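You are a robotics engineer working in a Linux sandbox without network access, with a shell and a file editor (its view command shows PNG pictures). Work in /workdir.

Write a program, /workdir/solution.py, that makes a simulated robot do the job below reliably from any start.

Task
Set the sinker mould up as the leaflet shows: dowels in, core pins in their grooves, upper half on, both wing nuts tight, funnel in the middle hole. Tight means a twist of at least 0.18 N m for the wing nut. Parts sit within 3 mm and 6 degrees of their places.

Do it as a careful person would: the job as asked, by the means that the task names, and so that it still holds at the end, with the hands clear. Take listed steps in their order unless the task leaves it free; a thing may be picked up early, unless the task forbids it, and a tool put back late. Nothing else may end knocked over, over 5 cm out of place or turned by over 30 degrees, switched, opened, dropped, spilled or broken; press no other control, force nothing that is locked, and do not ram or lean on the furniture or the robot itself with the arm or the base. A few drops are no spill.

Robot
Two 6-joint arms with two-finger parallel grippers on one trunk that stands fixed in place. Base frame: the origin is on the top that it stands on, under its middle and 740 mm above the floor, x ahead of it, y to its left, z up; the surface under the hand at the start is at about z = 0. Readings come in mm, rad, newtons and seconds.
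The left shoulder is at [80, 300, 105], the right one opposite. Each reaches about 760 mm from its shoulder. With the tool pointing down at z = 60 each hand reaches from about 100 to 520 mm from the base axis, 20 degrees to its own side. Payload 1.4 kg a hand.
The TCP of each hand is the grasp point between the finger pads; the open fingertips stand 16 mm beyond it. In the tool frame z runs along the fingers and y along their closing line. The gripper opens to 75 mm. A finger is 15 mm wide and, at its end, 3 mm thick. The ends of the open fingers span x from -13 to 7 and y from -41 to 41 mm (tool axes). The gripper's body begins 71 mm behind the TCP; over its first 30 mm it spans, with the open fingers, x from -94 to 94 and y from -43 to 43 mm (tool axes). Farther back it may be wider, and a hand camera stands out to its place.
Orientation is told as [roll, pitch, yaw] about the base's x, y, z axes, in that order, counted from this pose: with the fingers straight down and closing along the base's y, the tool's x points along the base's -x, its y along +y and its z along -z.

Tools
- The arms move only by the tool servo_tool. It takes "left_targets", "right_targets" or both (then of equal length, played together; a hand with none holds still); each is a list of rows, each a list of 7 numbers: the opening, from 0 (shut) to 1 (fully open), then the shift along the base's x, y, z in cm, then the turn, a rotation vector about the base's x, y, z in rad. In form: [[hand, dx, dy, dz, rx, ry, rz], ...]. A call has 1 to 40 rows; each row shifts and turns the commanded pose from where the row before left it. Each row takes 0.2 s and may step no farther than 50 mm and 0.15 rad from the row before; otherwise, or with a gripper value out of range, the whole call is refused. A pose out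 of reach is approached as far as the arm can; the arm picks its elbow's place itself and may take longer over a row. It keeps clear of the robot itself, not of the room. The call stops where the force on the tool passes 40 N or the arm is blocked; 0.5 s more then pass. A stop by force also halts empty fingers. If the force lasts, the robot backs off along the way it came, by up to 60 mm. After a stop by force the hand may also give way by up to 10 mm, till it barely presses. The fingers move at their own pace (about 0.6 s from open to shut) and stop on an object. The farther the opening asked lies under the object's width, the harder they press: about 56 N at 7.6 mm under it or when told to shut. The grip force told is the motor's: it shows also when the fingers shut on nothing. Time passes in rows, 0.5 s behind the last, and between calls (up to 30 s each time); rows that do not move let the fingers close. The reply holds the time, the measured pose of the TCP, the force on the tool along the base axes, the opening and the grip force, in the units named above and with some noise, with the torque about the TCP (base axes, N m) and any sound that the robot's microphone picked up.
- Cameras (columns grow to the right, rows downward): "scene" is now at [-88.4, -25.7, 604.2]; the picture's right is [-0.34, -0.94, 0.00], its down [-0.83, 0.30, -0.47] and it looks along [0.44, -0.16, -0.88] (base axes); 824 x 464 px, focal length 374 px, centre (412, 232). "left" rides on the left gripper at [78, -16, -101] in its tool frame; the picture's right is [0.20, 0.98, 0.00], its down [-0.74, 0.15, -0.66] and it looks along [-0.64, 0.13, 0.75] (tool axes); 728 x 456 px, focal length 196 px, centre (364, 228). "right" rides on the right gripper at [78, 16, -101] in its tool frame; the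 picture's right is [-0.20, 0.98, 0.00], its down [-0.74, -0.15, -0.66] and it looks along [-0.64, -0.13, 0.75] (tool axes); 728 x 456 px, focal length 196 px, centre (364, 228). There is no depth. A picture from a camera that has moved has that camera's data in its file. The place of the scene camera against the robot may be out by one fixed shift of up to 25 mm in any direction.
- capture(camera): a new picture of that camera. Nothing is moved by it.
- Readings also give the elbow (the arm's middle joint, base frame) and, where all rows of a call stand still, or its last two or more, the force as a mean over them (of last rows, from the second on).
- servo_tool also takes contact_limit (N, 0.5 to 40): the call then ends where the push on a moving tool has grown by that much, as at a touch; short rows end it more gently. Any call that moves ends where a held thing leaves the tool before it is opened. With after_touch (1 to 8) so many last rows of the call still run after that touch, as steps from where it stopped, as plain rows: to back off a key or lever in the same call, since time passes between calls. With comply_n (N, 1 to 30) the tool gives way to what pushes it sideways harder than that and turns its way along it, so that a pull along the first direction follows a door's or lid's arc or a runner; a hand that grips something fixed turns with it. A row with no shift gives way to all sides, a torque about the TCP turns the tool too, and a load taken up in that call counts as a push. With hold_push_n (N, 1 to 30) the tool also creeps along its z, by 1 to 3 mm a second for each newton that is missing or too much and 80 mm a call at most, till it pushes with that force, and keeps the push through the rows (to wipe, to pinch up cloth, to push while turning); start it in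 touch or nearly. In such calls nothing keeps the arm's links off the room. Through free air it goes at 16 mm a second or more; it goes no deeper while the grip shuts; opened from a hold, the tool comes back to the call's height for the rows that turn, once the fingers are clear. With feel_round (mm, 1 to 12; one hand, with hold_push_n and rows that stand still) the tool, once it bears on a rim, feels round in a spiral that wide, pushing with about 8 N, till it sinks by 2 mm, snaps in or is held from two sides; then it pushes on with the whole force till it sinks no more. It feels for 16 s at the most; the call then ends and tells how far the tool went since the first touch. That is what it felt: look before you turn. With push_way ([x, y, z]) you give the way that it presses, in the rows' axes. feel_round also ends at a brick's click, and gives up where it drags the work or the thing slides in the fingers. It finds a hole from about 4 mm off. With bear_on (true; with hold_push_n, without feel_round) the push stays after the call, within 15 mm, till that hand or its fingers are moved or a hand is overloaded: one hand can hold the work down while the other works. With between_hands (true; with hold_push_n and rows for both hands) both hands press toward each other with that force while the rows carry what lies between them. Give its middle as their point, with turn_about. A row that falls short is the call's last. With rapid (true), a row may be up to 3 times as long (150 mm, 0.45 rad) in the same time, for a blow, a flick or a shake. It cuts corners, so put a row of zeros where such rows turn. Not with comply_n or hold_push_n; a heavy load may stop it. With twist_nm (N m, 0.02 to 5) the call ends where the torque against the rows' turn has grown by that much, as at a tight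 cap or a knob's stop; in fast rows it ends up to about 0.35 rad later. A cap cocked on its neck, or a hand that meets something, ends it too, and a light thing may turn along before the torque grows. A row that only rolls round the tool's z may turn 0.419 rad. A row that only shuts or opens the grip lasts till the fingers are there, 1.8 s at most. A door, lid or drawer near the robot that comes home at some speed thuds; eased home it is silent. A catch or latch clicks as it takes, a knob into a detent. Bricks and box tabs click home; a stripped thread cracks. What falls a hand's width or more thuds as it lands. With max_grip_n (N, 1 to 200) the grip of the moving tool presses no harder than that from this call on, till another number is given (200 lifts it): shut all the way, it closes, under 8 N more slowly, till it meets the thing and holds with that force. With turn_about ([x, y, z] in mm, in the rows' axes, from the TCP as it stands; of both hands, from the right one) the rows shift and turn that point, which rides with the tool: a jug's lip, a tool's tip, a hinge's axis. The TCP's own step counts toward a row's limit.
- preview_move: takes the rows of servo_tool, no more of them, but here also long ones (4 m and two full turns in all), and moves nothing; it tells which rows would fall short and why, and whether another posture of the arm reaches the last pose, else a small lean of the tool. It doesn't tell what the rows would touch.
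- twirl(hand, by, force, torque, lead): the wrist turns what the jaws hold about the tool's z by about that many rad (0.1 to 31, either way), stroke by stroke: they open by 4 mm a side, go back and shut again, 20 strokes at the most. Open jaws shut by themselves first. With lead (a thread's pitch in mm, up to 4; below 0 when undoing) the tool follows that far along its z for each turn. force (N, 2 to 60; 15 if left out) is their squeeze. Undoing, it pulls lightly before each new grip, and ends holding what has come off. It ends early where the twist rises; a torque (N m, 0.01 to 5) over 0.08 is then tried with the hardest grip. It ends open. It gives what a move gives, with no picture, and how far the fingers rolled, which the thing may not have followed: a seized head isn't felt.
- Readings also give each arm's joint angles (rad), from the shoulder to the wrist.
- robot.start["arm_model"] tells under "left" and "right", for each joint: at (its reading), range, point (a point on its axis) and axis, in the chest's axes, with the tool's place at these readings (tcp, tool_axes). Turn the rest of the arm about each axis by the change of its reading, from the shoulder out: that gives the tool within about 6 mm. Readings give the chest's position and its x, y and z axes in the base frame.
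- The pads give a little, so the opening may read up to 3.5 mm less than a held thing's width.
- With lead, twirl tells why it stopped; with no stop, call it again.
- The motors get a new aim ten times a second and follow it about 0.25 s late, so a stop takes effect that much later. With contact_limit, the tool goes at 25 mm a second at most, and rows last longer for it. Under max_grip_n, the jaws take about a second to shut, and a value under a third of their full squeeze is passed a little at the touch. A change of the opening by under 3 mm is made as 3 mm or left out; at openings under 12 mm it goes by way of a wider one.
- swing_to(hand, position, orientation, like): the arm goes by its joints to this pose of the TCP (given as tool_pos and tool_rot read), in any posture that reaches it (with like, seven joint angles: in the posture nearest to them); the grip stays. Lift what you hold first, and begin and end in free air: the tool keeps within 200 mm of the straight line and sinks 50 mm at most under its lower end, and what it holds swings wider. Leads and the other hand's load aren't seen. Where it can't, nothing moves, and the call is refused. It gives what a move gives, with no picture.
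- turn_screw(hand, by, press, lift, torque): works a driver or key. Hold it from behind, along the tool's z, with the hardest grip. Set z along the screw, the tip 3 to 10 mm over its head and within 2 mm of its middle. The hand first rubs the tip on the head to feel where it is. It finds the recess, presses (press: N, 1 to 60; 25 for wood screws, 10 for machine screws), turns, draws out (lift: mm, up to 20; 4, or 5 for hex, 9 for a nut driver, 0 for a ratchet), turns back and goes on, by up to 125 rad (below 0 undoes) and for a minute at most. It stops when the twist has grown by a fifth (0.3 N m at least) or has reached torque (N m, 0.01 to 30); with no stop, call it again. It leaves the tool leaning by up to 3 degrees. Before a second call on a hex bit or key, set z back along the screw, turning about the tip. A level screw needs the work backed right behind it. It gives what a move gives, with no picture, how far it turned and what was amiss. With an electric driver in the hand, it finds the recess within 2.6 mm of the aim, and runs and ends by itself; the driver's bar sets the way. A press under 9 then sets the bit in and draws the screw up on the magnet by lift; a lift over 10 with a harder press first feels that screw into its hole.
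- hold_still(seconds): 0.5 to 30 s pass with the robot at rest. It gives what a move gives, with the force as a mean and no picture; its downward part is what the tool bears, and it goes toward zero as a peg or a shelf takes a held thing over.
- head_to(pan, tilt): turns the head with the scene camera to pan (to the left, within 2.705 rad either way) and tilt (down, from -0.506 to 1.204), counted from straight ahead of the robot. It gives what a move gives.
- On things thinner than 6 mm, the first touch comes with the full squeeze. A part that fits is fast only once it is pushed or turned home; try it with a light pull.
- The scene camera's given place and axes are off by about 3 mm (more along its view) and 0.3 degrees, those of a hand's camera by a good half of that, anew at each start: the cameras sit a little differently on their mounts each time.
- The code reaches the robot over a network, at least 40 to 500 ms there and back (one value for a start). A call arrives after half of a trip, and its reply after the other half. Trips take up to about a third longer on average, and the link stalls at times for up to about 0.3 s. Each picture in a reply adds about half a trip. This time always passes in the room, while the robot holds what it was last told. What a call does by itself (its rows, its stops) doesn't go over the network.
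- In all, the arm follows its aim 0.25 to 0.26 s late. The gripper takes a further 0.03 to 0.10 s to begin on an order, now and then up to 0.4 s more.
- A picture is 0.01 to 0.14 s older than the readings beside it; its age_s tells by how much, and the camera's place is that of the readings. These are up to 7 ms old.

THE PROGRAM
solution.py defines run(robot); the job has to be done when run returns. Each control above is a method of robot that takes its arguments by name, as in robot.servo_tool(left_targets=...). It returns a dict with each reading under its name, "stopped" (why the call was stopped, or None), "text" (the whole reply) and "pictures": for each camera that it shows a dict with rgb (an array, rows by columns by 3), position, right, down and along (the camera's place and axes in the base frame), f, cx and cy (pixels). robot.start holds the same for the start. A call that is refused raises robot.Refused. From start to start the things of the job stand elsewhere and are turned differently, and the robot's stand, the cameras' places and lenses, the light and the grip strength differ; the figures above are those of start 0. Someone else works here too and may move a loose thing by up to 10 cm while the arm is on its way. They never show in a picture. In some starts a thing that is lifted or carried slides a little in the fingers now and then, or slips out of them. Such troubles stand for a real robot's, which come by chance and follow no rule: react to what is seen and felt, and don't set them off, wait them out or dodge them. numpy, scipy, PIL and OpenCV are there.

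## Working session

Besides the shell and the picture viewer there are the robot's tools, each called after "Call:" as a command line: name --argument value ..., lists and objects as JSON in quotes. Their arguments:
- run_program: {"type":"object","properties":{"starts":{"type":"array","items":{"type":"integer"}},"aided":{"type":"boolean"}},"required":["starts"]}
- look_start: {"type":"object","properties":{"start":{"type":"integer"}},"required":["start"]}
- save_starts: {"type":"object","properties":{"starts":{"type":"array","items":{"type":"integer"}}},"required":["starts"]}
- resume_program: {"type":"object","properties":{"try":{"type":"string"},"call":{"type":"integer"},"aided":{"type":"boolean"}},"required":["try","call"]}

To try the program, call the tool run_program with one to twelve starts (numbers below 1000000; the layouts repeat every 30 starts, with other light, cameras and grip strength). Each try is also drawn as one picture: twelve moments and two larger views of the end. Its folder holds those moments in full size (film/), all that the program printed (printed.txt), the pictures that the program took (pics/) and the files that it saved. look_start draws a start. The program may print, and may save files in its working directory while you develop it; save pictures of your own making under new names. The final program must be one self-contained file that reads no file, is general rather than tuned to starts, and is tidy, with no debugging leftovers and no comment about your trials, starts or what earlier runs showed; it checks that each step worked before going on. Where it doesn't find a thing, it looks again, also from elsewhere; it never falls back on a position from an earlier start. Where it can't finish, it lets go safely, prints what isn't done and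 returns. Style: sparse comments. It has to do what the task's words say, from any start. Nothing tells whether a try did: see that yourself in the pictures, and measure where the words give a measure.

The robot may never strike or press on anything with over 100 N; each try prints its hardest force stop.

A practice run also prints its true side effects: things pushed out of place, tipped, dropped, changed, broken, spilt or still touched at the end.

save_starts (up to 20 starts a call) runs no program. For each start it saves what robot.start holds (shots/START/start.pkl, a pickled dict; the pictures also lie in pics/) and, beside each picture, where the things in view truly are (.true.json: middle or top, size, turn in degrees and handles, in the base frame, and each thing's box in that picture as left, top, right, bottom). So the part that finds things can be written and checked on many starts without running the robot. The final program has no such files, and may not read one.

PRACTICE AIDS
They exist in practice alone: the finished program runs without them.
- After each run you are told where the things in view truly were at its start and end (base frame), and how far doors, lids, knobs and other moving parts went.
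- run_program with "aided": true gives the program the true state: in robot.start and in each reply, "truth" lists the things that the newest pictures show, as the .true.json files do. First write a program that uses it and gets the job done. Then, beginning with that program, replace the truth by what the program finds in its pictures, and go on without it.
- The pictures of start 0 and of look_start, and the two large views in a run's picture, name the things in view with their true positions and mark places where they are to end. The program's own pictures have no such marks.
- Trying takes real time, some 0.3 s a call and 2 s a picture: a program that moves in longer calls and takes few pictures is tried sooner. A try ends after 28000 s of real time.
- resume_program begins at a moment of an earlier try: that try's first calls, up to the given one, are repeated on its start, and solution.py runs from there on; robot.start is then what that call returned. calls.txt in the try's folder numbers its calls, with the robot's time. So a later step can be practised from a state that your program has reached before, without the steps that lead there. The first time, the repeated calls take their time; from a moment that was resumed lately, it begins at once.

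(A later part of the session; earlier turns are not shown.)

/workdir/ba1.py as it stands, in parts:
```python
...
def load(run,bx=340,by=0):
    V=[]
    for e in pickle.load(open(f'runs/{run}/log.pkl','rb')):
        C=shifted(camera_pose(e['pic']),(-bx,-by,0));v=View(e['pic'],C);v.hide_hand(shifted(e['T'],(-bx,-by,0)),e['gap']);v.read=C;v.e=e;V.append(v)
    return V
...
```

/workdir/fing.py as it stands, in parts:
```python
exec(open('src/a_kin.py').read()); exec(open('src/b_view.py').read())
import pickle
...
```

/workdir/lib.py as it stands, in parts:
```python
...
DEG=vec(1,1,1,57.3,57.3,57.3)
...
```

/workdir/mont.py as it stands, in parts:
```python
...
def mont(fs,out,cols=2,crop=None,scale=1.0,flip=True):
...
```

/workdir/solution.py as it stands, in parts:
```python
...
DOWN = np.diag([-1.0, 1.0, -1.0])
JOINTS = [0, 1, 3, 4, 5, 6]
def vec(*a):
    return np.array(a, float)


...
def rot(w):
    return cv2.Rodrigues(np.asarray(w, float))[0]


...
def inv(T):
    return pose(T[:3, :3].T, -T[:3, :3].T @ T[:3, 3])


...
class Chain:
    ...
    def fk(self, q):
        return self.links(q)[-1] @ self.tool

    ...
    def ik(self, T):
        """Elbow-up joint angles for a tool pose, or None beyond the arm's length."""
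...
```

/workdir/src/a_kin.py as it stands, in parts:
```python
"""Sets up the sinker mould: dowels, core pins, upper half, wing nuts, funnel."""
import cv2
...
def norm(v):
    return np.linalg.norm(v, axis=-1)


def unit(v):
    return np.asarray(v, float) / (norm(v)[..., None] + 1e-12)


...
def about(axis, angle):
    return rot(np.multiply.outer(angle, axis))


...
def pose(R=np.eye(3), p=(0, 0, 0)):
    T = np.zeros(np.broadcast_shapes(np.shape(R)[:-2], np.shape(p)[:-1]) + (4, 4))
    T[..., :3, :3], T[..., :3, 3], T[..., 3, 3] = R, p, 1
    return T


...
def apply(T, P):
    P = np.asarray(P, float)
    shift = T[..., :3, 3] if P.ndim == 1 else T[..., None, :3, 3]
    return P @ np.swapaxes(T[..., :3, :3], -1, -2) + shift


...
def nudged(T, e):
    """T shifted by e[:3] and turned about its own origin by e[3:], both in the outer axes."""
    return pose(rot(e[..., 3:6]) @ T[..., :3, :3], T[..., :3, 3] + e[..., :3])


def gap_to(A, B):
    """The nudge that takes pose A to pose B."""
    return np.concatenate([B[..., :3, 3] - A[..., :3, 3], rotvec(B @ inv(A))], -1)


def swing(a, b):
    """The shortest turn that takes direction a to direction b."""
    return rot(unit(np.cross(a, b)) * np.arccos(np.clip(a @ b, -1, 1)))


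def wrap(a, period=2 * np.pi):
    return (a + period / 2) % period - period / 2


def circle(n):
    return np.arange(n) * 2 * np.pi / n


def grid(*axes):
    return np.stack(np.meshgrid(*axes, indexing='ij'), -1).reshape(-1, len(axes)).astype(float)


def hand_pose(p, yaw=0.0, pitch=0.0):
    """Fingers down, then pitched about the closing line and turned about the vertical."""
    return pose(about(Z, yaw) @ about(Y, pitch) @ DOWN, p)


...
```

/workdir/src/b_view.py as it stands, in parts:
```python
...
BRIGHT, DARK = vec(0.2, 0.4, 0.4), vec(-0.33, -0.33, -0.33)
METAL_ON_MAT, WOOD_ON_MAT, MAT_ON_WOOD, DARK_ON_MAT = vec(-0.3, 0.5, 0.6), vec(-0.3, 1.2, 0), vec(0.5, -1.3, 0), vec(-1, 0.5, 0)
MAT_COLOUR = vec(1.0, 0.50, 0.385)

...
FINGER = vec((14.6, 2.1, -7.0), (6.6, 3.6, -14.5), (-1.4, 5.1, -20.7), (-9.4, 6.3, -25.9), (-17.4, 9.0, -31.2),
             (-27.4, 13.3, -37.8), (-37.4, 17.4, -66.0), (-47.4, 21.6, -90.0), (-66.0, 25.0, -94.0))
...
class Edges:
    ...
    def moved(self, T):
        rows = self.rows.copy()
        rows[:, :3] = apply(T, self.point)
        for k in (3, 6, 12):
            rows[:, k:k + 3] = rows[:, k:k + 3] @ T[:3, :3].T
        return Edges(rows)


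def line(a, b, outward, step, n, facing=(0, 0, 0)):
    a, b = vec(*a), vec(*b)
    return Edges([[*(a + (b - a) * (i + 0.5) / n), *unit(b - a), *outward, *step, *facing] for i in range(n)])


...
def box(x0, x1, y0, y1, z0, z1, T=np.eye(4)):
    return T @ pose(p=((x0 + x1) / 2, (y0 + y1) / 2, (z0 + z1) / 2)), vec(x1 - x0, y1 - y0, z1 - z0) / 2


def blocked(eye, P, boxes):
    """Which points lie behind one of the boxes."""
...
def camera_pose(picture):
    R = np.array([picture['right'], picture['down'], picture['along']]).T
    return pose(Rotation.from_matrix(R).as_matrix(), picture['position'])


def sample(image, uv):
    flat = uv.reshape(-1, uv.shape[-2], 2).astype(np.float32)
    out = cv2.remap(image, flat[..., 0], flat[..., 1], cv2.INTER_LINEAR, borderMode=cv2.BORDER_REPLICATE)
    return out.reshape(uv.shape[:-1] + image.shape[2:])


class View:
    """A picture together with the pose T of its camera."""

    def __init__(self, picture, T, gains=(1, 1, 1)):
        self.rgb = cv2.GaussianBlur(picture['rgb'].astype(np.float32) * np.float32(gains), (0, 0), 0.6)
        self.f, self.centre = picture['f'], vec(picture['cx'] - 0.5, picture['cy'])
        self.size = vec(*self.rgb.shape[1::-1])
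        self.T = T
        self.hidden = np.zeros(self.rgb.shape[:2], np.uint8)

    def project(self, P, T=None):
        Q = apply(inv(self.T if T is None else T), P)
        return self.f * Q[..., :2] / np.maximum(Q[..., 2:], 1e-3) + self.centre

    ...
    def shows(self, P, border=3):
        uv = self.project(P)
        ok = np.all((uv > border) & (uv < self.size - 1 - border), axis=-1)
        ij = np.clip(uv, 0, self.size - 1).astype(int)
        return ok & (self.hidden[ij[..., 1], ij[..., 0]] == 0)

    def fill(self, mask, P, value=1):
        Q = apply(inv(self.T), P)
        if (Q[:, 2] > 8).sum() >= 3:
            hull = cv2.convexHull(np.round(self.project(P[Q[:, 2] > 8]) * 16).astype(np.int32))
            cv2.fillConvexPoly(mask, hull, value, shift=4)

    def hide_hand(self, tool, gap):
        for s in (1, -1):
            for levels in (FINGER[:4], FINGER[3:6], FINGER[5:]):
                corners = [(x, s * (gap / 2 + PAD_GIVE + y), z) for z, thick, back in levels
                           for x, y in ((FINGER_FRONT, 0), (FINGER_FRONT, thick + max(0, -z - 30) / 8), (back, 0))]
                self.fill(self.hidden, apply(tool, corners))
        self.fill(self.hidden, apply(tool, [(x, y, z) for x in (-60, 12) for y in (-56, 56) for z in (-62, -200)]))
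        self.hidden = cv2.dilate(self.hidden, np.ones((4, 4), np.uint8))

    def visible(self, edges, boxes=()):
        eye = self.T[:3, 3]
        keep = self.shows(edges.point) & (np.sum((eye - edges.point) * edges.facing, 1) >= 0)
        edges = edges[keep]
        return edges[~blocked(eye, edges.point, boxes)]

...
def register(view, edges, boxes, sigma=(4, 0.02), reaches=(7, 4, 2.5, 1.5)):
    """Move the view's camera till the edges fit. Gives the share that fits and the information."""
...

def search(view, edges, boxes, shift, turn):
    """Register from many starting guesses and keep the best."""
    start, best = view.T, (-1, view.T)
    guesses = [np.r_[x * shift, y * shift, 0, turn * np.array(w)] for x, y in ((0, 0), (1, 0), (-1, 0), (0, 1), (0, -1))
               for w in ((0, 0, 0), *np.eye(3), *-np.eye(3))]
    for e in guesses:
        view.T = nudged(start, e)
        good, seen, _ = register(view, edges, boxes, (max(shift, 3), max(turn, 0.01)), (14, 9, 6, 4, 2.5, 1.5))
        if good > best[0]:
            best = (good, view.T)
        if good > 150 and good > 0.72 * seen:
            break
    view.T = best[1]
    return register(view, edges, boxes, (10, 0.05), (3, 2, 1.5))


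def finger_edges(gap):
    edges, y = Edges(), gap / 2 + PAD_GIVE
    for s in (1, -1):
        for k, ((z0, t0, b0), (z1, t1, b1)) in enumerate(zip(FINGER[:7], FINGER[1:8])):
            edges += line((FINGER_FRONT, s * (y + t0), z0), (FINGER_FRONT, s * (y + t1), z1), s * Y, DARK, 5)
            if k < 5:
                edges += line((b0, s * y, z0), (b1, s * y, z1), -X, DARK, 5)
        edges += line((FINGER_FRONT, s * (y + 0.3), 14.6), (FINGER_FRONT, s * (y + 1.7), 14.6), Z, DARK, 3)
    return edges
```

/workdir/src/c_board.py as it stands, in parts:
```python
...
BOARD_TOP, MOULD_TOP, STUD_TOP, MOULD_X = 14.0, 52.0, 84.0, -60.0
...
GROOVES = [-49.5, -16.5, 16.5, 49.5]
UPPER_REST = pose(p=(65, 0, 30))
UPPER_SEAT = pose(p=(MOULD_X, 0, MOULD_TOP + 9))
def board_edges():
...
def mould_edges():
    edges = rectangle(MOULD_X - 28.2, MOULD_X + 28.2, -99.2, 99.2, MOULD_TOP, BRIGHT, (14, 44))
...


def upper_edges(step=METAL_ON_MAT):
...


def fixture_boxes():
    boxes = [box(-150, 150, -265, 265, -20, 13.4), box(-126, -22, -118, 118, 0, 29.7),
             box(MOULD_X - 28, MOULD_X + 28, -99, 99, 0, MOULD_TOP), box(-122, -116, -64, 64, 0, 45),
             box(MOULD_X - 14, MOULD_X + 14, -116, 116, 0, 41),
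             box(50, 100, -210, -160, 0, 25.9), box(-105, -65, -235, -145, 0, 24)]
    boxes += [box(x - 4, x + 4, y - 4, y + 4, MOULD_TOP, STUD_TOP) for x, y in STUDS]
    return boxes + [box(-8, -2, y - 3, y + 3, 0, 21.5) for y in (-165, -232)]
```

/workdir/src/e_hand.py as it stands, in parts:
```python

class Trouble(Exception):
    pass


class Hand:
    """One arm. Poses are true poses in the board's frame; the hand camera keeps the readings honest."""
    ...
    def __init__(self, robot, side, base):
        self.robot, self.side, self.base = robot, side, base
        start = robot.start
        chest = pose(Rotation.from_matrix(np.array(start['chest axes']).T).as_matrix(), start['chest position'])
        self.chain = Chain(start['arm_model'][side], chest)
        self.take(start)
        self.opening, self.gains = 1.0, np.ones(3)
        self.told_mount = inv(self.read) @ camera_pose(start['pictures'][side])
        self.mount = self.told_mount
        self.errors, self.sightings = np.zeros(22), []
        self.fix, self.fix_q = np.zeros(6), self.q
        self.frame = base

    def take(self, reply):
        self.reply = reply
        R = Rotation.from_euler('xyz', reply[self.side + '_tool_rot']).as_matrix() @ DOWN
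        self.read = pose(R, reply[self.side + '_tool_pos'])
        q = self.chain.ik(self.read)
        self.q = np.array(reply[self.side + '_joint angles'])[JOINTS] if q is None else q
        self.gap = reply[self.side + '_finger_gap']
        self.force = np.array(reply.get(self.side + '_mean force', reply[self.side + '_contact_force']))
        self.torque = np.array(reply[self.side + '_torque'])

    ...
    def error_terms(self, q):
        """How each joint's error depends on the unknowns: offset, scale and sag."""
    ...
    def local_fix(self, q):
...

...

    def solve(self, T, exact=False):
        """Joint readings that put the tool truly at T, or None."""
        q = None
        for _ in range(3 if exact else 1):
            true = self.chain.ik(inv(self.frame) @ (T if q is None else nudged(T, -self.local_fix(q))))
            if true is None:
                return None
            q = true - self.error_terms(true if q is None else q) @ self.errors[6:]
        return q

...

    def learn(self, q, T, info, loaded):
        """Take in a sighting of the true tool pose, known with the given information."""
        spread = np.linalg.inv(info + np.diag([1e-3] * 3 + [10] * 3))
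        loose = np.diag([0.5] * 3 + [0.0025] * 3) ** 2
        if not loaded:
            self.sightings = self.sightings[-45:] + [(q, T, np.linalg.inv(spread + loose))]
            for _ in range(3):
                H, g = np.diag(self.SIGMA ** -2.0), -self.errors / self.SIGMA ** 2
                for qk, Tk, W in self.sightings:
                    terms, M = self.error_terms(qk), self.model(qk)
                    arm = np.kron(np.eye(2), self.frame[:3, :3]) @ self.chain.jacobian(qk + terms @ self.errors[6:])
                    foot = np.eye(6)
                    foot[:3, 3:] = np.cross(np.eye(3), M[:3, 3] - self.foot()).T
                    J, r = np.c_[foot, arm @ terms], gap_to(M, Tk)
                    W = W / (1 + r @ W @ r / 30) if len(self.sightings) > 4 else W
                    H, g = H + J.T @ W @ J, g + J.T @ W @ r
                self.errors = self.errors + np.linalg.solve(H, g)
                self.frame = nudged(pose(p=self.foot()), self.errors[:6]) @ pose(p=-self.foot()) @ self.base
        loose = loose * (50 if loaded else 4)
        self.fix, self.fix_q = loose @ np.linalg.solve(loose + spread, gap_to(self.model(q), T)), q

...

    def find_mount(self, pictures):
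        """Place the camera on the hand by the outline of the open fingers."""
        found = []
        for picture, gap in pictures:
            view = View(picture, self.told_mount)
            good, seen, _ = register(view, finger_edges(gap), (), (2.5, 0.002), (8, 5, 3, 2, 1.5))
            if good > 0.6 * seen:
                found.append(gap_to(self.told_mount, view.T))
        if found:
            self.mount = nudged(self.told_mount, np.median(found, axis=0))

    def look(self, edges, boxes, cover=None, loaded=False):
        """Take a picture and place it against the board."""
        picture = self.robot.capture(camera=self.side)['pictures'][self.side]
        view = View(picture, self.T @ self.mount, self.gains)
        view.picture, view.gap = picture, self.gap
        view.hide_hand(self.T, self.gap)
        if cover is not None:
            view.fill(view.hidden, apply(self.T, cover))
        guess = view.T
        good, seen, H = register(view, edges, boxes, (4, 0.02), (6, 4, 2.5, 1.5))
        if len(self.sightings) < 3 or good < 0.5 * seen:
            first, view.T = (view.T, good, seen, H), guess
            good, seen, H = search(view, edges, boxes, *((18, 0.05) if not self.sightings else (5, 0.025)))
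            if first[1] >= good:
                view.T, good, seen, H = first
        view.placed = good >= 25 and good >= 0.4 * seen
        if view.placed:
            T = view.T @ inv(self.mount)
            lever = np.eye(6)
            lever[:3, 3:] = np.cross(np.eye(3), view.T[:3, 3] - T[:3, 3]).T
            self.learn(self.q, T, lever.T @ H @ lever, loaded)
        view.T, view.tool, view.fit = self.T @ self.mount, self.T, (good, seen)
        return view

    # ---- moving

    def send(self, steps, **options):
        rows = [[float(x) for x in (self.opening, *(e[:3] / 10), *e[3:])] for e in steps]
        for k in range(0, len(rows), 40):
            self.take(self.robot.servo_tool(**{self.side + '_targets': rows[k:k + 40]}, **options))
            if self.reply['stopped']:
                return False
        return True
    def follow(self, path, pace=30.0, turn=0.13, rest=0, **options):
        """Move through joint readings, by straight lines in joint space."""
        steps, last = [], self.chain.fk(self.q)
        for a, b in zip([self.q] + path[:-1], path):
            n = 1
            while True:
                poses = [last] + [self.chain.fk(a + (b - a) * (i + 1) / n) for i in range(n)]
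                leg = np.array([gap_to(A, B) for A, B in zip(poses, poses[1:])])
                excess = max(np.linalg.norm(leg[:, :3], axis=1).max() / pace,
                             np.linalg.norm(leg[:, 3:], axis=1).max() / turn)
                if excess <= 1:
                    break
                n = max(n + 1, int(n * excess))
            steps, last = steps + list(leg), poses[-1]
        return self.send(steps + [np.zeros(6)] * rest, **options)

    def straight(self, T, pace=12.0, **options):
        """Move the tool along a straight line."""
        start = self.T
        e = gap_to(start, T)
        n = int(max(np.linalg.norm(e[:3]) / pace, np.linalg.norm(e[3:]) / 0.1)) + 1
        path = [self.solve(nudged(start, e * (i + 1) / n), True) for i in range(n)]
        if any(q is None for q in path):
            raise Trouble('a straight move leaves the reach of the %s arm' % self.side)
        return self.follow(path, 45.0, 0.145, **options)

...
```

View /workdir/runs/008_start0/film.png

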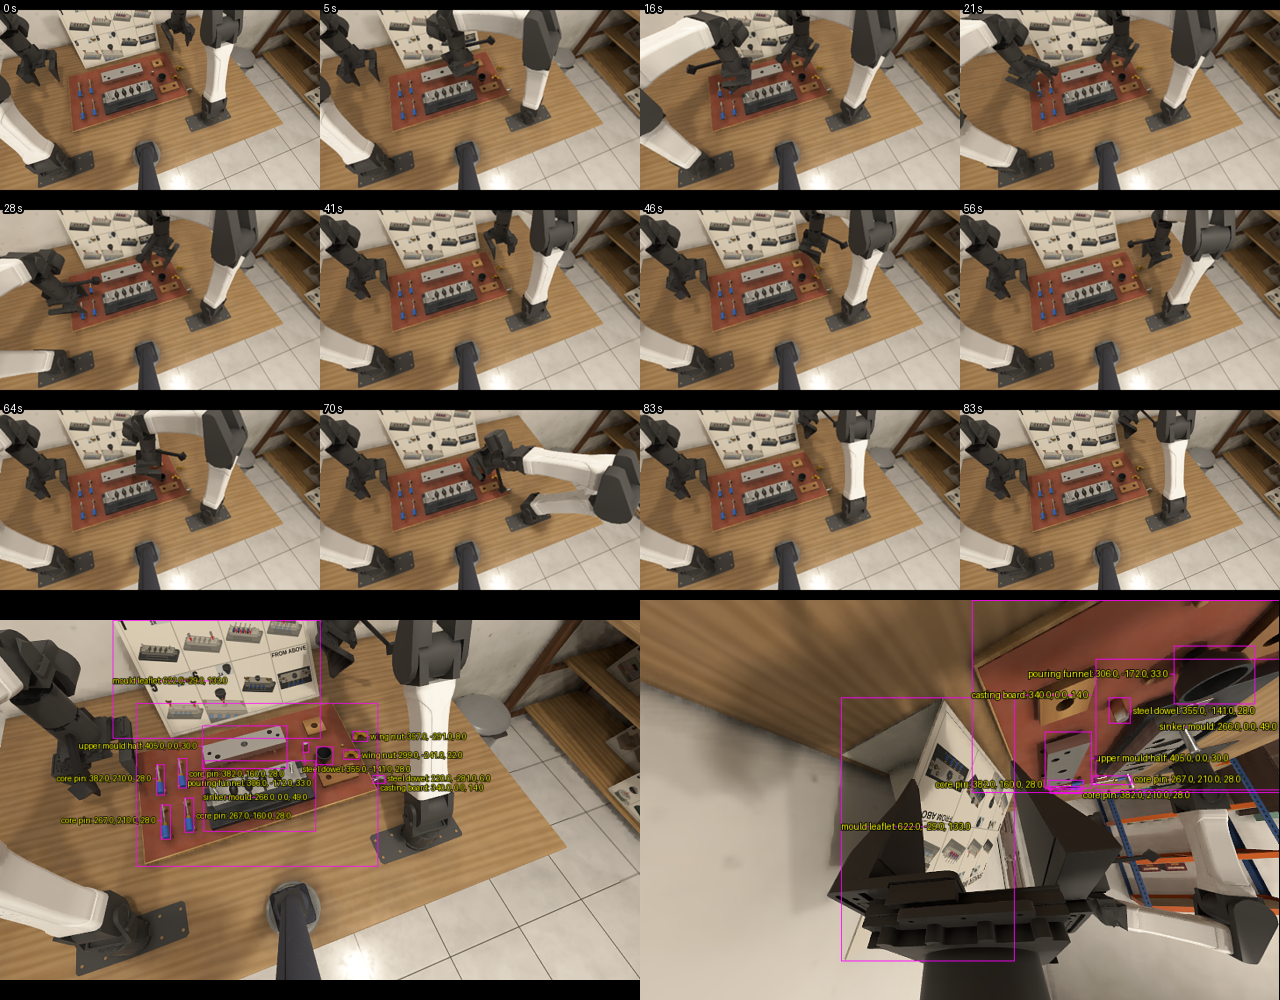

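```bash
cd /workdir && python3 - <<'E'
import re
s=open('src/b_view.py').read()
s=s.replace("MAT_COLOUR = vec(1.0, 0.50, 0.385)","MAT_COLOUR = vec(125, 72, 56)")
s=s.replace('''    def __init__(self, picture, T, gains=(1, 1, 1)):
        self.rgb = cv2.GaussianBlur(picture['rgb'].astype(np.float32) * np.float32(gains), (0, 0), 0.6)
''','''    def __init__(self, picture, T):
        self.picture, self.rgb = picture, cv2.GaussianBlur(picture['rgb'].astype(np.float32), (0, 0), 0.6)
''')
s=s.replace("        self.T = T\n","        self.T, self.tool, self.maps = T, None, {}\n")
s=s.replace('''    def fill(self''','''    def balance(self, spots, gains):
        """Scale the colours so that the mat has its own at these spots; with few in view, keep the old gains."""
        spots = spots[self.shows(spots)]
        if len(spots) > 60:
            colours = sample(self.rgb, self.project(spots))
            gains = MAT_COLOUR / np.median(colours[colours[:, 0] >= np.median(colours[:, 0]) * 0.85], axis=0)
        self.rgb *= np.float32(gains)
        return gains

    def fill(self''')
s=s.replace("    def hide_hand(self, tool, gap):\n","    def hide_hand(self, tool, gap):\n        self.tool, self.gap = tool, gap\n")
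open('src/b_view.py','w').write(s)
E
cat > src/d_parts.py <<'E'


# ---------------------------------------------------------------- the loose parts; each has its axis along z

def lathe(*profile, n=20):
    return np.array([(r * np.cos(t), r * np.sin(t), z) for r, z in profile for t in circle(n)])


def resting(pieces, up):
    """The pose in which a part lies on z = 0 with this direction of its own upward."""
    R = about(Y, np.pi) if up[2] < -0.99 else swing(unit(up), Z)
    return pose(R, (0, 0, -(np.vstack(pieces) @ R.T)[:, 2].min()))


def hold(anchor, lean, pad=(0, 7), closing=Y):
    """A tool pose in a part's frame: the pad point (x, z) at the anchor, leaning about the closing line."""
    return pose(swing(Y, closing) @ about(Y, lean) @ DOWN, anchor) @ pose(p=(-pad[0], 0, -pad[1]))


class Kind:
    """Convex pieces, resting poses, symmetries and grips (tool pose, width, cost) of one sort of part."""

    def __init__(self, name, pieces, ups, spins, grips, force, ends=1):
        self.name, self.pieces, self.force = name, pieces, force
        self.points = np.vstack(pieces)
        self.radius = norm(self.points).max()
        self.rests = [resting(pieces, vec(*up)) for up in ups]
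        self.round = spins > 2
        self.alike = np.array([pose(about(X, a) @ about(Z, b)) for a in circle(ends) for b in circle(spins)])
        self.grips, self.widths, self.costs = (np.array(column) for column in zip(*grips))


def degrees(first, last, step):
    return np.radians(np.arange(first, last + step / 2, step))


PADS = [((0, 7), 0.0), ((0, 10.5), 0.5), ((2.5, 11), 0.7), ((-2.5, 11), 0.7)]
WING = vec((6.5, -9), (13, -6.5), (19.5, 1.5), (19.5, 4), (17.5, 9.5), (14.5, 10.5), (10, 8.5), (6.5, 1.5))

DOWEL = Kind('dowel', [lathe((5, -14), (6, -13), (6, 13), (5, 14))], [(0, 0, 1), (1, 0, 0)], 24,
             [(hold((0, 0, z), a, pad), 12, cost + extra) for a in degrees(-90, 90, 7.5) for pad, cost in PADS
              for z, extra in ((6, 0), (8, 0.3))], 60, ends=2)
FUNNEL = Kind('funnel', [lathe((6.8, -19), (7.3, -11)), lathe((11, -11), (11, -8), (19, 7), (19, 19))],
              [(0, 0, 1), (0.906, 0, 0.423), (0, 0, -1)], 24,
              [(hold((0, 0, 13), a, pad), 38, cost) for a in degrees(-180, 172.5, 7.5) for pad, cost in PADS[:1]], 25)
NUT = Kind('wing nut', [lathe((8, -10.5), (6.3, 1.5))] +
           [np.array([(s * x, y, z) for x, z in WING for y in (-1.5, 1.5)]) for s in (1, -1)],
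           [(0, 0, 1), (0, 1, 0), (0, 0, -1)], 2,
           [(hold((0, 0, 3), a, pad, X), 39, cost) for a in degrees(-180, 172.5, 7.5) for pad, cost in PADS], 40)
PIN = Kind('core pin', [lathe((6, -41.5), (7, -40.5), (7, -13.5)), lathe((6, -13.5), (6, -7.5)),
                        lathe((2.5, -7.5), (2.5, 41.5), n=12)], [(0.998, 0, -0.06)], 36,
           [(hold((0, 0, -23), s * np.pi / 2 + a, pad), 14, cost) for s in (1, -1) for a in degrees(-40, 40, 10)
            for pad, cost in (((0, 9), 0.0), ((0, 11), 0.3))], 60)
UPPER = Kind('upper half', [grid((-28, 28), (-99, 99), (-9, 9))], [(0, 0, 1)], 2,
             [(hold((0, 0, 4), a, (0, 11), X), 56, 0.0) for a in degrees(-30, 30, 7.5)], 200)


class Part:
    def __init__(self, kind, T):
        self.kind, self.T, self.done = kind, T, False

    @property
    def place(self):
        return self.T[:3, 3]


# ---------------------------------------------------------------- what the hands must keep clear of

def hand_cloud(gap):
    """Points on the hand's surface, in the tool frame."""
    points = []
    for z in (16, 13, 9, 4, -2, -8, -14, -20, -27, -34, -41, -48, -56):
        thick, back = (np.interp(-z, -FINGER[:, 0], FINGER[:, k]) for k in (1, 2))
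        for x in np.linspace(7, back, int((7 - back) / (4 if z > 0 else 8)) + 2):
            outer = gap / 2 + 1.2 + thick * np.interp(x, (back, 0), (0.6, 1))
            points += [(x, s * y, z) for s in (1, -1) for y in (gap / 2, outer)]
    body = grid(np.linspace(-94, 12, 9), np.linspace(-56, 56, 9), [-62])
    rails = grid((-94, -44, 12), (-57, 0, 57), (-80, -105))
    camera = grid((20, 35, 50, 65, 80, 97), (-29, -15, 0, 15, 29), (-97, -120))
    wrist = lathe((42, -130), (45, -165), (80, -185), (80, -215), n=12) - 44 * X
    return np.vstack([points, body, rails, camera, wrist])


class Relief:
    """The height of everything on the table, also widened by several radii."""

    RADII, REACH = (0, 2, 4, 7, 11, 16), vec(450, 650)

    def __init__(self, solids, leaflet):
        height = np.zeros((2 * self.REACH).astype(int), np.float32)
        for P in sorted(solids, key=lambda P: P[:, 2].max()):
            hull = cv2.convexHull(np.round((P[:, :2] + self.REACH)[:, ::-1] * 4).astype(np.int32))
            cv2.fillConvexPoly(height, hull, float(max(P[:, 2].max(), 0)), shift=2)
        if leaflet is not None:
            x, y = np.indices(height.shape, np.float32) - np.float32(self.REACH + leaflet[:2, 3])[:, None, None]
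            deep, across = x * leaflet[0, 0] + y * leaflet[1, 0], x * leaflet[0, 1] + y * leaflet[1, 1]
            sheet = np.where((deep > -3) & (abs(across) < 215), np.minimum(deep * 1.45 + 10, 270), 0)
            height = np.maximum(height, sheet.astype(np.float32))
        self.maps = [height]
        for k in range(self.RADII[-1]):
            height = cv2.dilate(height, cv2.getStructuringElement((cv2.MORPH_CROSS, cv2.MORPH_RECT)[k % 2], (3, 3)))
            if k + 1 in self.RADII:
                self.maps.append(height)

    def height(self, P, radius=0):
        ij = np.clip(P[..., :2] + self.REACH + 0.5, 0, 2 * self.REACH - 1).astype(int)
        return self.maps[self.RADII.index(radius)][ij[..., 0], ij[..., 1]]

    def headroom(self, T, cloud, radius):
        """The least height of the cloud over whatever lies within the radius; more is asked far from the TCP."""
        P = apply(T, cloud)
        return np.min(P[..., 2] - self.height(P, radius) - 0.05 * np.maximum(norm(cloud) - 45, 0), axis=-1)


def corners(solid):
    T, half = solid
    return apply(T, grid((-1, 1), (-1, 1), (-1, 1)) * half)
E
python3 - <<'E'
s=open('/workdir/src/e_hand.py').read()
s=s.replace('''class Trouble(Exception):
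    pass


''','''# ---------------------------------------------------------------- the arms

''')
s=s.replace('''        q = self.chain.ik(self.read)
        self.q = np.array(reply[self.side + '_joint angles'])[JOINTS] if q is None else q
''','''        self.q = self.chain.ik(self.read)
''')
a=s.index('    def solve(self'); b=s.index('    def learn(')
s=s[:a]+'''    def solve(self, T):
        """Joint readings that put the tool truly at T."""
        q = self.rough(T)
        for _ in range(3):
            q = self.chain.ik(inv(self.frame) @ nudged(T, -self.local_fix(q))) - self.error_terms(q) @ self.errors[6:]
        return q

    def rough(self, T):
        """The same to a few millimetres, for many poses at once."""
        return self.chain.ik(inv(self.frame) @ T) - self.errors[6:12]

    def rough_pose(self, q):
        return self.frame @ self.chain.fk(q + self.errors[6:12])

    def margin(self, T):
        return self.chain.margin(self.rough(T))

'''+s[b:]
a=s.index('    def look(self'); b=s.index('    # ---- moving')
s=s[:a]+'''    def look(self, marks, cover=(), loaded=False):
        """Take a picture and place it against the board's edges; cover lists what the hand carries."""
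        edges, boxes, mat = marks
        view = View(self.robot.capture(camera=self.side)['pictures'][self.side], self.T @ self.mount)
        view.hide_hand(self.T, self.gap)
        bare, guess = view.hidden.copy(), view.T
        for piece in cover:
            view.fill(view.hidden, apply(self.T, piece))
        view.hidden = cv2.dilate(view.hidden, np.ones((3, 3), np.uint8))
        good, seen, H = register(view, edges, boxes, (4, 0.02), (6, 4, 2.5, 1.5))
        if len(self.sightings) < 3 or good < 0.5 * seen:
            first, view.T = (view.T, good, seen, H), guess
            good, seen, H = search(view, edges, boxes, *((18, 0.05) if not self.sightings else (5, 0.025)))
            if first[1] >= good:
                view.T, good, seen, H = first
        view.fit = good, seen
        view.placed = good >= 25 and good >= 0.4 * seen
        if view.placed:
            T = view.T @ inv(self.mount)
            lever = np.eye(6)
            lever[:3, 3:] = np.cross(np.eye(3), view.T[:3, 3] - T[:3, 3]).T
            self.learn(self.q, T, lever.T @ H @ lever, loaded)
        view.T, view.tool = self.T @ self.mount, self.T
        self.gains = view.balance(mat[~blocked(view.T[:3, 3], mat, boxes)], self.gains)
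        view.hidden = bare
        return view

'''+s[b:]
s=s.replace('''        path = [self.solve(nudged(start, e * (i + 1) / n), True) for i in range(n)]
        if any(q is None for q in path):
''','''        path = [self.solve(nudged(start, e * (i + 1) / n)) for i in range(n)]
        if self.chain.margin(np.array(path)).min() < -0.1:
''')
s=s.replace('''                poses = [last] + [self.chain.fk(a + (b - a) * (i + 1) / n) for i in range(n)]
                leg = np.array([gap_to(A, B) for A, B in zip(poses, poses[1:])])
                excess = max(np.linalg.norm(leg[:, :3], axis=1).max() / pace,
                             np.linalg.norm(leg[:, 3:], axis=1).max() / turn)
''','''                poses = np.array([last, *self.chain.fk(np.linspace(a, b, n + 1)[1:])])
                leg = gap_to(poses[:-1], poses[1:])
                excess = max(norm(leg[:, :3]).max() / pace, norm(leg[:, 3:]).max() / turn)
''')
s=s.replace('np.linalg.norm(e[','norm(e[')
open('/workdir/src/e_hand.py','w').write(s)
E
cat > src/f_shop.py <<'E'


# ---------------------------------------------------------------- the bench: what stands where, and moving about it

class Bench:
    def __init__(self, robot):
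        self.robot, self.parts, self.leaflet = robot, [], None
        self.fixed_edges, self.fixed_boxes = board_edges(), fixture_boxes()
        self.gains = np.ones(3)
        self.base = self.find_board()
        self.hands = [Hand(robot, side, self.base) for side in ('right', 'left')]

    # ---- the board and the leaflet, from the head

    def find_board(self):
        """The robot's base frame as seen from the board."""
        for aim in (None, (0, 1.0), (-0.4, 0.9), (0.4, 0.9)):
            if aim:
                self.robot.head_to(pan=aim[0], tilt=aim[1])
            picture = self.robot.capture(camera='scene')['pictures']['scene']
            view = View(picture, camera_pose(picture))
            cells = grid(np.arange(-100, 800, 4), np.arange(-700, 700, 4), [BOARD_TOP])
            colour = sample(view.rgb, view.project(cells).reshape(225, -1, 2)) + 1
            r, g, b = np.moveaxis(colour, -1, 0)
            red = (r * b > 1.12 * g * g) & (r > 1.4 * g) & view.shows(cells).reshape(225, -1)
            _, labels, stats, _ = cv2.connectedComponentsWithStats(cv2.morphologyEx(
                red.astype(np.uint8), cv2.MORPH_OPEN, np.ones((3, 3), np.uint8)))
            if len(stats) < 2:
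                continue
            patch = cells[labels.ravel() == 1 + stats[1:, cv2.CC_STAT_AREA].argmax(), :2]
            centre, _, angle = cv2.minAreaRect(patch.astype(np.float32))
            guess = inv(pose(about(Z, wrap(np.radians(angle), np.pi / 2)), (*centre, 0)))
            view.T = guess @ view.T
            good, seen, _ = search(view, self.fixed_edges + mould_edges(), self.fixed_boxes, 15, 0.015)
            if good > max(300, 0.6 * seen):
                found = view.T @ inv(camera_pose(picture))
                yaw = np.arctan2(found[1, 0], found[0, 0])
                middle = apply(inv(found), (0, 0, 0))
                self.head_fix = found
                return inv(pose(about(Z, -yaw), (middle[0], middle[1], 0)))
        raise Trouble('the casting board is not in sight')

    def overview(self):
        picture = self.robot.capture(camera='scene')['pictures']['scene']
        view = View(picture, self.head_fix @ camera_pose(picture))
        for hand in self.hands:
            for piece in hand.outline():
                view.fill(view.hidden, piece)
        edges, boxes, mat = self.marks()
        register(view, edges, boxes, (3, 0.005), (3, 2, 1.5))
        self.gains = view.balance(mat[~blocked(view.T[:3, 3], mat, boxes)], self.gains)
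        return view

    def find_leaflet(self, view):
        """Fit the sheet's lower edge and corners: pale inside, table outside."""
        r, g, b = np.moveaxis(view.rgb, -1, 0)
        pale = ((b > 0.72 * r) & (g > 110)).astype(np.float32)
        across = np.linspace(-200, 200, 15)
        inside = [(3, y, 5) for y in across] + [(0.72 * z, s * 205, z) for s in (1, -1) for z in (8, 20, 32, 44)]
        outside = [(-6, y, 0) for y in across] + [(0.72 * z, s * 217, z) for s in (1, -1) for z in (8, 20, 32, 44)]
        tries = grid(np.arange(150, 330, 3), np.arange(-250, 251, 5), degrees(-10, 10, 1))
        T, score = pose(about(Z, tries[:, 2]), tries * (1, 1, 0)), 0
        for points, sign in ((inside, 1), (outside, -1)):
            uv = np.clip(view.project(apply(T, points)), 0, view.size - 1).astype(int)
            score = score + sign * pale[uv[..., 1], uv[..., 0]].mean(1)
        best = tries[score > score.max() - 0.02].mean(0)
        self.leaflet = pose(about(Z, best[2]), best * (1, 1, 0)) if score.max() > 0.4 else None

    # ---- the model of the bench

    def every(self, kind):
        return [part for part in self.parts if part.kind is kind]

    def boxes(self, without=()):
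        boxes = list(self.fixed_boxes)
        for part in self.parts:
            if part not in without and part.T is not None:
                low, high = part.kind.points.min(0), part.kind.points.max(0)
                boxes.append(box(*np.c_[low, high].ravel(), part.T))
        return boxes

    def marks(self):
        """The edges that place a picture, the boxes that may hide them, and spots of bare mat."""
        edges, boxes = self.fixed_edges + mould_edges(), self.boxes()
        for part in self.every(UPPER):
            if part.T is not None:
                edges += upper_edges(BRIGHT if part.done else METAL_ON_MAT).moved(part.T)
        return edges, boxes, grid(np.arange(-135, 136, 10), np.arange(-250, 251, 10), [BOARD_TOP])

    def relief(self, without=()):
        solids = [corners(solid) for solid in self.fixed_boxes]
        for part in self.parts:
            if part not in without and part.T is not None:
                solids += [apply(part.T, piece) for piece in part.kind.pieces]
        for hand in self.hands:
            foot = hand.foot() * (1, 1, 0)
            solids += [foot + lathe((58, 150)), foot + grid((-50, 50), (-105, 105), [12])]
        solids.append(apply(self.base, lathe((65, 60))))
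        solids.append(apply(self.base, lathe((45, 700))))
        return Relief(solids, self.leaflet)

    # ---- free moves

    def route(self, hand, goal, relief, cloud):
        """Joint readings that lead to the goal with room to spare, or None."""
        start = hand.q
        ends = hand.rough_pose(np.array([start, goal]))
        end_room = [np.minimum(relief.headroom(ends, cloud, radius) - 1.5, 14) for radius in (2, 7, 16)]

        def free(path):
            q = np.vstack([np.linspace(a, b, int(np.abs(b - a).max() / 0.02) + 2)
                           for a, b in zip([start] + path, path)])
            T = hand.rough_pose(q)
            away = norm(T[:, None, :3, 3] - ends[:, :3, 3]) + 100 * norm(T[:, None, :3, 0] - ends[:, :3, 0])
            return all(np.all(relief.headroom(T, cloud, radius) > np.min(np.where(
                away < 4 * radius, room + 0.1 * away, np.clip(room + 0.3 * away, 3, 14)), axis=1).clip(None, 14))
                for radius, room in zip((2, 7, 16), end_room))

        def raised(q, T, height):
            for lean in (0, 0.15, 0.3, 0.5, 0.8):
                inward = unit((hand.foot() - T[:3, 3]) * (1, 1, 0))
                over = hand.rough(nudged(T, np.r_[height * Z, lean * np.cross(Z, inward)]))
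                if hand.chain.margin(over) > 0.03 and np.abs(over - q).max() < 1.3:
                    return over
            return q - (0, height / 350, 0, 0, 0, 0)

        if free([goal]):
            return [goal]
        for top in (60, 90, 115, 140, 170, 210):
            path = [raised(q, T, top - T[2, 3]) for q, T in zip((start, goal), ends) if T[2, 3] < top] + [goal]
            if free(path):
                return path
        chance = np.random.default_rng(0)
        for _ in range(300):
            top = chance.uniform(40, 200)
            a, b = (raised(q, T, max(top - T[2, 3], 0)) for q, T in zip((start, goal), ends))
            between = a + (b - a) * chance.uniform(0, 1, 6) + chance.normal((0, -0.3, 0, 0, 0, 0), 0.25)
            if hand.chain.margin(between) > 0.05 and free([a, between, b, goal]):
                return [a, between, b, goal]
        return None

    def travel(self, hand, T, without=(), load=()):
        """Take the hand to T through free air, after putting the other one out of the way."""
        other = self.hands[hand is self.hands[0]]
        if not other.parked:
            self.park(other)
        self.move(hand, hand.solve(T), without, load)
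        hand.parked = False

    def move(self, hand, goal, without=(), load=()):
        cloud = np.vstack([hand_cloud(max(hand.gap, 75 * hand.opening)), *load])
        path = self.route(hand, goal, self.relief(without), cloud)
        if path is None:
            raise Trouble('no free way for the %s hand' % hand.side)
        if not hand.follow(path):
            raise Trouble('the %s hand was stopped: %s' % (hand.side, hand.reply['stopped']))

    def park(self, hand):
        foot = hand.chain.point[0]
        side = np.sign(foot[1])
        spot = foot * (1, 1, 0) + about(Z, side * 1.0) @ (280, 0, 160)
        self.move(hand, hand.chain.ik(hand_pose(spot, side * 1.0, -0.3)))
        hand.parked = True

    def viewpoint(self, hand, point, distance, heading=None):
        """A free tool pose from which the camera has the point in plain view, or None."""
        tries = grid(circle(24), degrees(-45, 15, 15), (20, 50), (distance, distance + 30))
        T = hand_pose(point, tries[:, 0], tries[:, 1]) @ pose(p=-np.c_[tries[:, 2], 0 * tries[:, 0], tries[:, 3]])
        q = hand.rough(T)
        cost = 2 * abs(tries[:, 1]) + (tries[:, 3] - distance) / 60 - tries[:, 2] / 100
        cost += 0.3 * np.abs(q - hand.q).max(1) if heading is None else abs(wrap(tries[:, 0] - heading))
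        eye = apply(T, hand.mount[:3, 3])
        cost += 3 * np.array([blocked(e, point[None] + 12 * Z, self.fixed_boxes)[0] for e in eye])
        ok = (hand.chain.margin(q) > 0.08) & (self.relief().headroom(T, hand_cloud(75), 16) > 12)
        return T[np.where(ok, cost, np.inf).argmin()] if ok.any() else None

    def look(self, hand, cover=(), loaded=False):
        return hand.look(self.marks(), cover, loaded)
E
python3 - <<'E'
s=open('/workdir/src/e_hand.py').read()
s=s.replace("        self.opening, self.gains = 1.0, np.ones(3)\n","        self.opening, self.gains, self.parked = 1.0, np.ones(3), False\n")
s=s.replace('''    def find_mount(self''','''    def outline(self):
        """Convex pieces that enclose the arm, for leaving it out of the head's pictures."""
        links = self.chain.links(self.q)
        joints = [apply(self.base @ L, p) for L, p in zip(links, [*self.chain.point[:4], self.chain.wrist])]
        joints = [joints[0] * (1, 1, 0), *joints[1:], apply(self.T, (-44, 0, -100))]
        ball = lathe((38, -38), (54, 0), (38, 38), n=10)
        cloud = apply(self.T, hand_cloud(self.gap))
        return [np.vstack([a + ball, b + ball]) for a, b in zip(joints, joints[1:])] + [cloud]

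    def find_mount(self''')
open('/workdir/src/e_hand.py','w').write(s)
s=open('/workdir/src/c_board.py').read()
s=s.replace('''    return boxes + [box(-8''','''    for x, y in PIN_RESTS:
        boxes += [box(x - 39, x - 33, y - 10.5, y + 10.5, 0, 28), box(x + 27.5, x + 33.5, y - 6, y + 6, 0, 28)]
    boxes += [box(45, 85, y - 5, y + 5, 0, 21) for y in (-33, 33)]
    return boxes + [box(-8''')
s=s.replace("UPPER_REST =","PIN_RESTS = [(x, y) for x in (-73, 42) for y in (160, 210)]\nUPPER_REST =")
open('/workdir/src/c_board.py','w').write(s)
E
cat > t_scene.py <<'E'
exec(open('lib.py').read())
import json,time
class Fake:
    def __init__(s,n): s.start=pickle.load(open(f'shots/{n}/start.pkl','rb'))
    def capture(s,camera): return s.start
    def head_to(s,**k): print('head')
ims=[]
for s in range(30):
    tr=json.load(open(f'shots/{s}/pics/000_scene.true.json'))['things']
    b=[t for t in tr if t['name']=='casting board'][0]['centre']; l=[t for t in tr if t['name']=='mould leaflet'][0]
    t=time.time();B=Bench(Fake(s)); v=B.overview(); B.find_leaflet(v)
    L=pose(rot(np.radians(l['yaw']+90)*Z),(*(vec(*l['centre'][:2])-b[:2]),0))@pose(p=(-96.5,0,0))
    print(s,b,gap_to(pose(p=(-b[0],-b[1],0)),B.base)*DEG,gap_to(L,B.leaflet)*DEG,round(time.time()-t,1))
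    if s%15==0: ims.append((v.rgb[:,:,::-1]*(1-.4*v.hidden[...,None])).clip(0,255).astype('u1'))
mont(ims,'pics/m.png',2,None,.8,False)
E
python3 t_scene.py
```

```text
0 [340.0, 0.0, 14.0] [ 0.42  5.27 -0.    0.    0.    0.02] [ 0.74 -0.13  0.    0.    0.   -0.2 ] 0.8
1 [290.0, 0.0, 14.0] [-16.12   3.59  -0.     0.     0.     0.17] [-16.56  -2.37  -0.     0.     0.     1.  ] 0.5
2 [340.0, 0.0, 14.0] [-11.84   3.82  -0.     0.     0.    -0.02] [-1.01 -0.32  0.    0.    0.    0.  ] 0.5
3 [340.0, 50.0, 14.0] [-13.22  -2.98  -0.     0.     0.     0.04] [ 1.3  2.  -0.   0.   0.  -1. ] 0.5
4 [340.0, 0.0, 14.0] [-9.31 -6.73 -0.    0.    0.   -0.99] [-22.56 -10.87   0.     0.     0.     2.  ] 0.8
5 [340.0, 0.0, 14.0] [13.94 -3.82 -0.    0.    0.    0.02] [ 1.7  -1.17  0.    0.    0.   -0.44] 0.5
6 [340.0, 0.0, 14.0] [ 9.93  2.35 -0.    0.    0.   -0.12] [ 0.83 -1.22  0.    0.    0.    0.33] 0.5
7 [290.0, 0.0, 14.0] [ 0.1  13.07 -0.    0.    0.   -0.06] [ 1.19 -1.26  0.    0.    0.    0.13] 0.7
8 [340.0, 0.0, 14.0] [ 3.91 -3.5  -0.    0.    0.   -0.76] [-11.51  -7.68   0.     0.     0.     2.  ] 0.6
9 [340.0, 0.0, 14.0] [ -1.63 -11.1   -0.     0.     0.     0.23] [-0.5   0.5  -0.    0.    0.   -0.25] 0.5
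10 [340.0, 0.0, 14.0] [-19.76   2.47  -0.     0.     0.     0.03] [-10.79  -1.86   0.     0.     0.     0.  ] 0.6
11 [340.0, 0.0, 14.0] [-9.09  6.85 -0.    0.    0.   -0.3 ] [-0.5  1.  -0.   0.   0.  -0.5] 0.8
12 [290.0, 0.0, 14.0] [-17.29   2.06  -0.     0.     0.    -0.13] [1.64 0.   0.   0.   0.   0.  ] 0.5
13 [340.0, 0.0, 14.0] [ 6.24  3.58 -0.    0.    0.    0.08] [-1.51 -3.68  0.    0.    0.    1.  ] 0.6
14 [340.0, 0.0, 14.0] [-4.57 -9.22 -0.    0.    0.   -0.53] [-19.01  -8.18   0.     0.     0.     1.5 ] 0.6
15 [340.0, 0.0, 14.0] [ 9.8   2.43 -0.    0.    0.    0.2 ] [-28.16  -1.41   0.     0.     0.     0.22] 0.5
16 [340.0, 0.0, 14.0] [ 8.44  2.   -0.    0.    0.    0.28] [ 4.49 -1.32  0.    0.    0.    2.  ] 0.6
17 [340.0, 50.0, 14.0] [-9.84  6.39 -0.    0.    0.   -0.  ] [ 0.64 -0.63  0.    0.    0.   -0.2 ] 0.6
18 [290.0, -50.0, 14.0] [ 0.2  -8.93 -0.    0.    0.    0.12] [ 1.   -2.    0.    0.    0.    0.17] 1.0
19 [340.0, 0.0, 14.0] [-13.77  -8.88  -0.     0.     0.     0.06] [ 0.06 -0.5  -0.    0.    0.   -0.25] 0.7
20 [340.0, 100.0, 14.0] [-5.2   3.66 -0.    0.    0.   -0.04] [ 0.64 -1.37 -0.    0.    0.   -0.1 ] 0.7
21 [340.0, -100.0, 14.0] [-6.59 13.91 -0.    0.    0.    0.1 ] [ 0.49  1.32 -0.    0.    0.   -1.  ] 0.8
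22 [340.0, 0.0, 14.0] [ 2.72 12.98 -0.    0.    0.    0.25] [ 1.39 -1.32  0.    0.    0.   -0.1 ] 0.5
23 [340.0, 0.0, 14.0] [-3.73 -2.12 -0.    0.    0.   -0.49] [-18.   -2.   -0.    0.    0.   -0.5] 0.6
24 [340.0, 0.0, 14.0] [-4.34  8.55 -0.    0.    0.    0.02] [ 0.62 -0.62  0.    0.    0.    0.  ] 0.6
25 [340.0, 50.0, 14.0] [-20.17   5.3   -0.     0.     0.    -1.17] [-25.13  -7.51  -0.     0.     0.     1.  ] 0.5
26 [340.0, 100.0, 14.0] [-20.4    2.79  -0.     0.     0.    -0.14] [ 1.03  0.17 -0.    0.    0.   -0.22] 0.5
27 [340.0, 0.0, 14.0] [-18.29   7.75  -0.     0.     0.     0.2 ] [ 1.7  0.  -0.   0.   0.  -0.2] 0.4
28 [340.0, 0.0, 14.0] [17.24 -0.26 -0.    0.    0.    0.02] [ 2.   -0.83  0.    0.    0.    0.  ] 0.5
29 [340.0, 0.0, 14.0] [  0.23 -12.66  -0.     0.     0.    -0.18] [ 1.77  0.08 -0.    0.    0.    0.11] 0.4
```

```bash
cd /workdir && python3 - <<'E'
s=open('/workdir/src/b_view.py').read()
a=s.index('def search('); b=s.index('def finger_edges')
s=s[:a]+'''def search(view, edges, boxes, shift, turn, enough=0.8):
    """Register from many starting guesses and keep the best."""
    start, best = view.T, (-1, view.T)
    ways = [np.zeros(3), *np.eye(3), *-np.eye(3)]
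    for e in (np.r_[shift * a, turn * b] for b in ways for a in ways):
        view.T = nudged(start, e)
        good, seen, _ = register(view, edges, boxes, (max(shift, 3), max(turn, 0.01)), (14, 9, 6, 4, 2.5, 1.5))
        if good > best[0]:
            best = (good, view.T)
        if good > 150 and good > enough * seen:
            break
    view.T = best[1]
    return register(view, edges, boxes, (10, 0.05), (3, 2, 1.5))


'''+s[b:]
open('/workdir/src/b_view.py','w').write(s)
s=open('/workdir/src/f_shop.py').read()
s=s.replace("self.fixed_boxes, 15, 0.015)","self.fixed_boxes, 15, 0.015, 0.96)")
open('/workdir/src/f_shop.py','w').write(s)
E
python3 t_scene.py | cut -c1-150
```

```text
0 [340.0, 0.0, 14.0] [ 0.42  5.27 -0.    0.    0.    0.02] [ 0.74 -0.13  0.    0.    0.   -0.2 ] 2.4
1 [290.0, 0.0, 14.0] [-13.26   4.84  -0.     0.     0.    -0.17] [ 1.44 -3.62 -0.    0.    0.    0.5 ] 0.6
2 [340.0, 0.0, 14.0] [-11.84   3.82  -0.     0.     0.    -0.02] [-1.01 -0.32  0.    0.    0.    0.  ] 0.5
3 [340.0, 50.0, 14.0] [-13.22  -2.98  -0.     0.     0.     0.04] [ 1.3  2.  -0.   0.   0.  -1. ] 0.6
4 [340.0, 0.0, 14.0] [ -6.38 -10.19  -0.     0.     0.    -0.06] [-0.96 -0.87 -0.    0.    0.   -0.  ] 0.6
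5 [340.0, 0.0, 14.0] [13.94 -3.82 -0.    0.    0.    0.02] [ 1.7  -1.17  0.    0.    0.   -0.44] 0.5
6 [340.0, 0.0, 14.0] [ 9.93  2.35 -0.    0.    0.   -0.12] [ 0.83 -1.22  0.    0.    0.    0.33] 0.5
7 [290.0, 0.0, 14.0] [ 0.1  13.07 -0.    0.    0.   -0.06] [ 1.19 -1.26  0.    0.    0.    0.13] 0.7
8 [340.0, 0.0, 14.0] [ 3.88 -3.51 -0.    0.    0.   -0.76] [-11.51  -7.68   0.     0.     0.     2.  ] 2.5
9 [340.0, 0.0, 14.0] [ -1.63 -11.1   -0.     0.     0.     0.23] [-0.5   0.5  -0.    0.    0.   -0.25] 0.5
10 [340.0, 0.0, 14.0] [-19.74   2.53  -0.     0.     0.     0.02] [-10.79  -1.86   0.     0.     0.     0.  ] 2.3
11 [340.0, 0.0, 14.0] [-9.09  6.85 -0.    0.    0.   -0.3 ] [-0.5  1.  -0.   0.   0.  -0.5] 0.5
12 [290.0, 0.0, 14.0] [-17.29   2.06  -0.     0.     0.    -0.13] [1.64 0.   0.   0.   0.   0.  ] 0.5
13 [340.0, 0.0, 14.0] [ 6.24  3.58 -0.    0.    0.    0.08] [-1.51 -3.68  0.    0.    0.    1.  ] 0.5
14 [340.0, 0.0, 14.0] [ -2.29 -11.86  -0.     0.     0.     0.2 ] [ 1.99 -0.68 -0.    0.    0.    0.  ] 0.8
15 [340.0, 0.0, 14.0] [13.    3.14 -0.    0.    0.    0.06] [ 0.86 -2.27  0.    0.    0.    0.36] 1.7
16 [340.0, 0.0, 14.0] [ 8.44  2.   -0.    0.    0.    0.28] [ 4.49 -1.32  0.    0.    0.    2.  ] 0.5
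17 [340.0, 50.0, 14.0] [-9.84  6.39 -0.    0.    0.   -0.  ] [ 0.64 -0.63  0.    0.    0.   -0.2 ] 0.5
18 [290.0, -50.0, 14.0] [ 0.2  -8.93 -0.    0.    0.    0.12] [ 1.   -2.    0.    0.    0.    0.17] 0.5
19 [340.0, 0.0, 14.0] [-13.77  -8.88  -0.     0.     0.     0.06] [ 0.06 -0.5  -0.    0.    0.   -0.25] 2.4
20 [340.0, 100.0, 14.0] [-5.2   3.66 -0.    0.    0.   -0.04] [ 0.64 -1.37 -0.    0.    0.   -0.1 ] 0.5
21 [340.0, -100.0, 14.0] [-6.59 13.91 -0.    0.    0.    0.1 ] [ 0.49  1.32 -0.    0.    0.   -1.  ] 0.5
22 [340.0, 0.0, 14.0] [ 2.72 12.98 -0.    0.    0.    0.25] [ 1.39 -1.32  0.    0.    0.   -0.1 ] 0.5
23 [340.0, 0.0, 14.0] [-0.29 -3.52 -0.    0.    0.   -0.13] [ 0.75 -0.12 -0.    0.    0.   -0.5 ] 2.3
24 [340.0, 0.0, 14.0] [-4.34  8.55 -0.    0.    0.    0.02] [ 0.62 -0.62  0.    0.    0.    0.  ] 0.5
25 [340.0, 50.0, 14.0] [-15.82   1.79  -0.     0.     0.    -0.36] [-0.66 -1.87 -0.    0.    0.    0.1 ] 0.5
26 [340.0, 100.0, 14.0] [-20.4    2.79  -0.     0.     0.    -0.14] [ 1.03  0.17 -0.    0.    0.   -0.22] 2.4
27 [340.0, 0.0, 14.0] [-18.29   7.75  -0.     0.     0.     0.2 ] [ 1.7  0.  -0.   0.   0.  -0.2] 2.5
28 [340.0, 0.0, 14.0] [17.24 -0.26 -0.    0.    0.    0.02] [ 2.   -0.83  0.    0.    0.    0.  ] 0.5
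29 [340.0, 0.0, 14.0] [  0.23 -12.66  -0.     0.     0.    -0.18] [ 1.77  0.08 -0.    0.    0.    0.11] 0.5
```

```bash
cd /workdir && cat > t_s2.py <<'E'
exec(open('t_scene.py').read().split('ims=[]')[0])
ims=[]
for s in (8,10):
    B=Bench(Fake(s)); v=B.overview(); B.find_leaflet(v)
    p=v.picture; im=p['rgb'][:,:,::-1].copy()
    w=View(p,camera_pose(p))
    cells = grid(np.arange(-100, 800, 4), np.arange(-700, 700, 4), [BOARD_TOP])
    r,g,b=np.moveaxis(sample(w.rgb, w.project(cells).reshape(225, -1, 2)) + 1,-1,0)
    red=(r * b > 1.12 * g * g) & (r > 1.4 * g)
    ims.append(cv2.cvtColor(cv2.resize(red.astype('u1')*255,None,fx=2,fy=2)[::-1,::-1],cv2.COLOR_GRAY2BGR))
    im=cv2.resize(im,None,fx=2,fy=2)
    for u in v.project(np.vstack([v.visible(B.marks()[0],B.boxes()).point,apply(B.leaflet,grid([0],np.linspace(-210,210,30),[0]))])): cv2.circle(im,tuple((u*2+.5).astype(int)),1,(0,255,0),-1)
    ims.append(im[200:700,450:1250])
mont(ims,'pics/m.png',2,None,.8,False)
E
python3 t_s2.py
```

```text
(no output)
```

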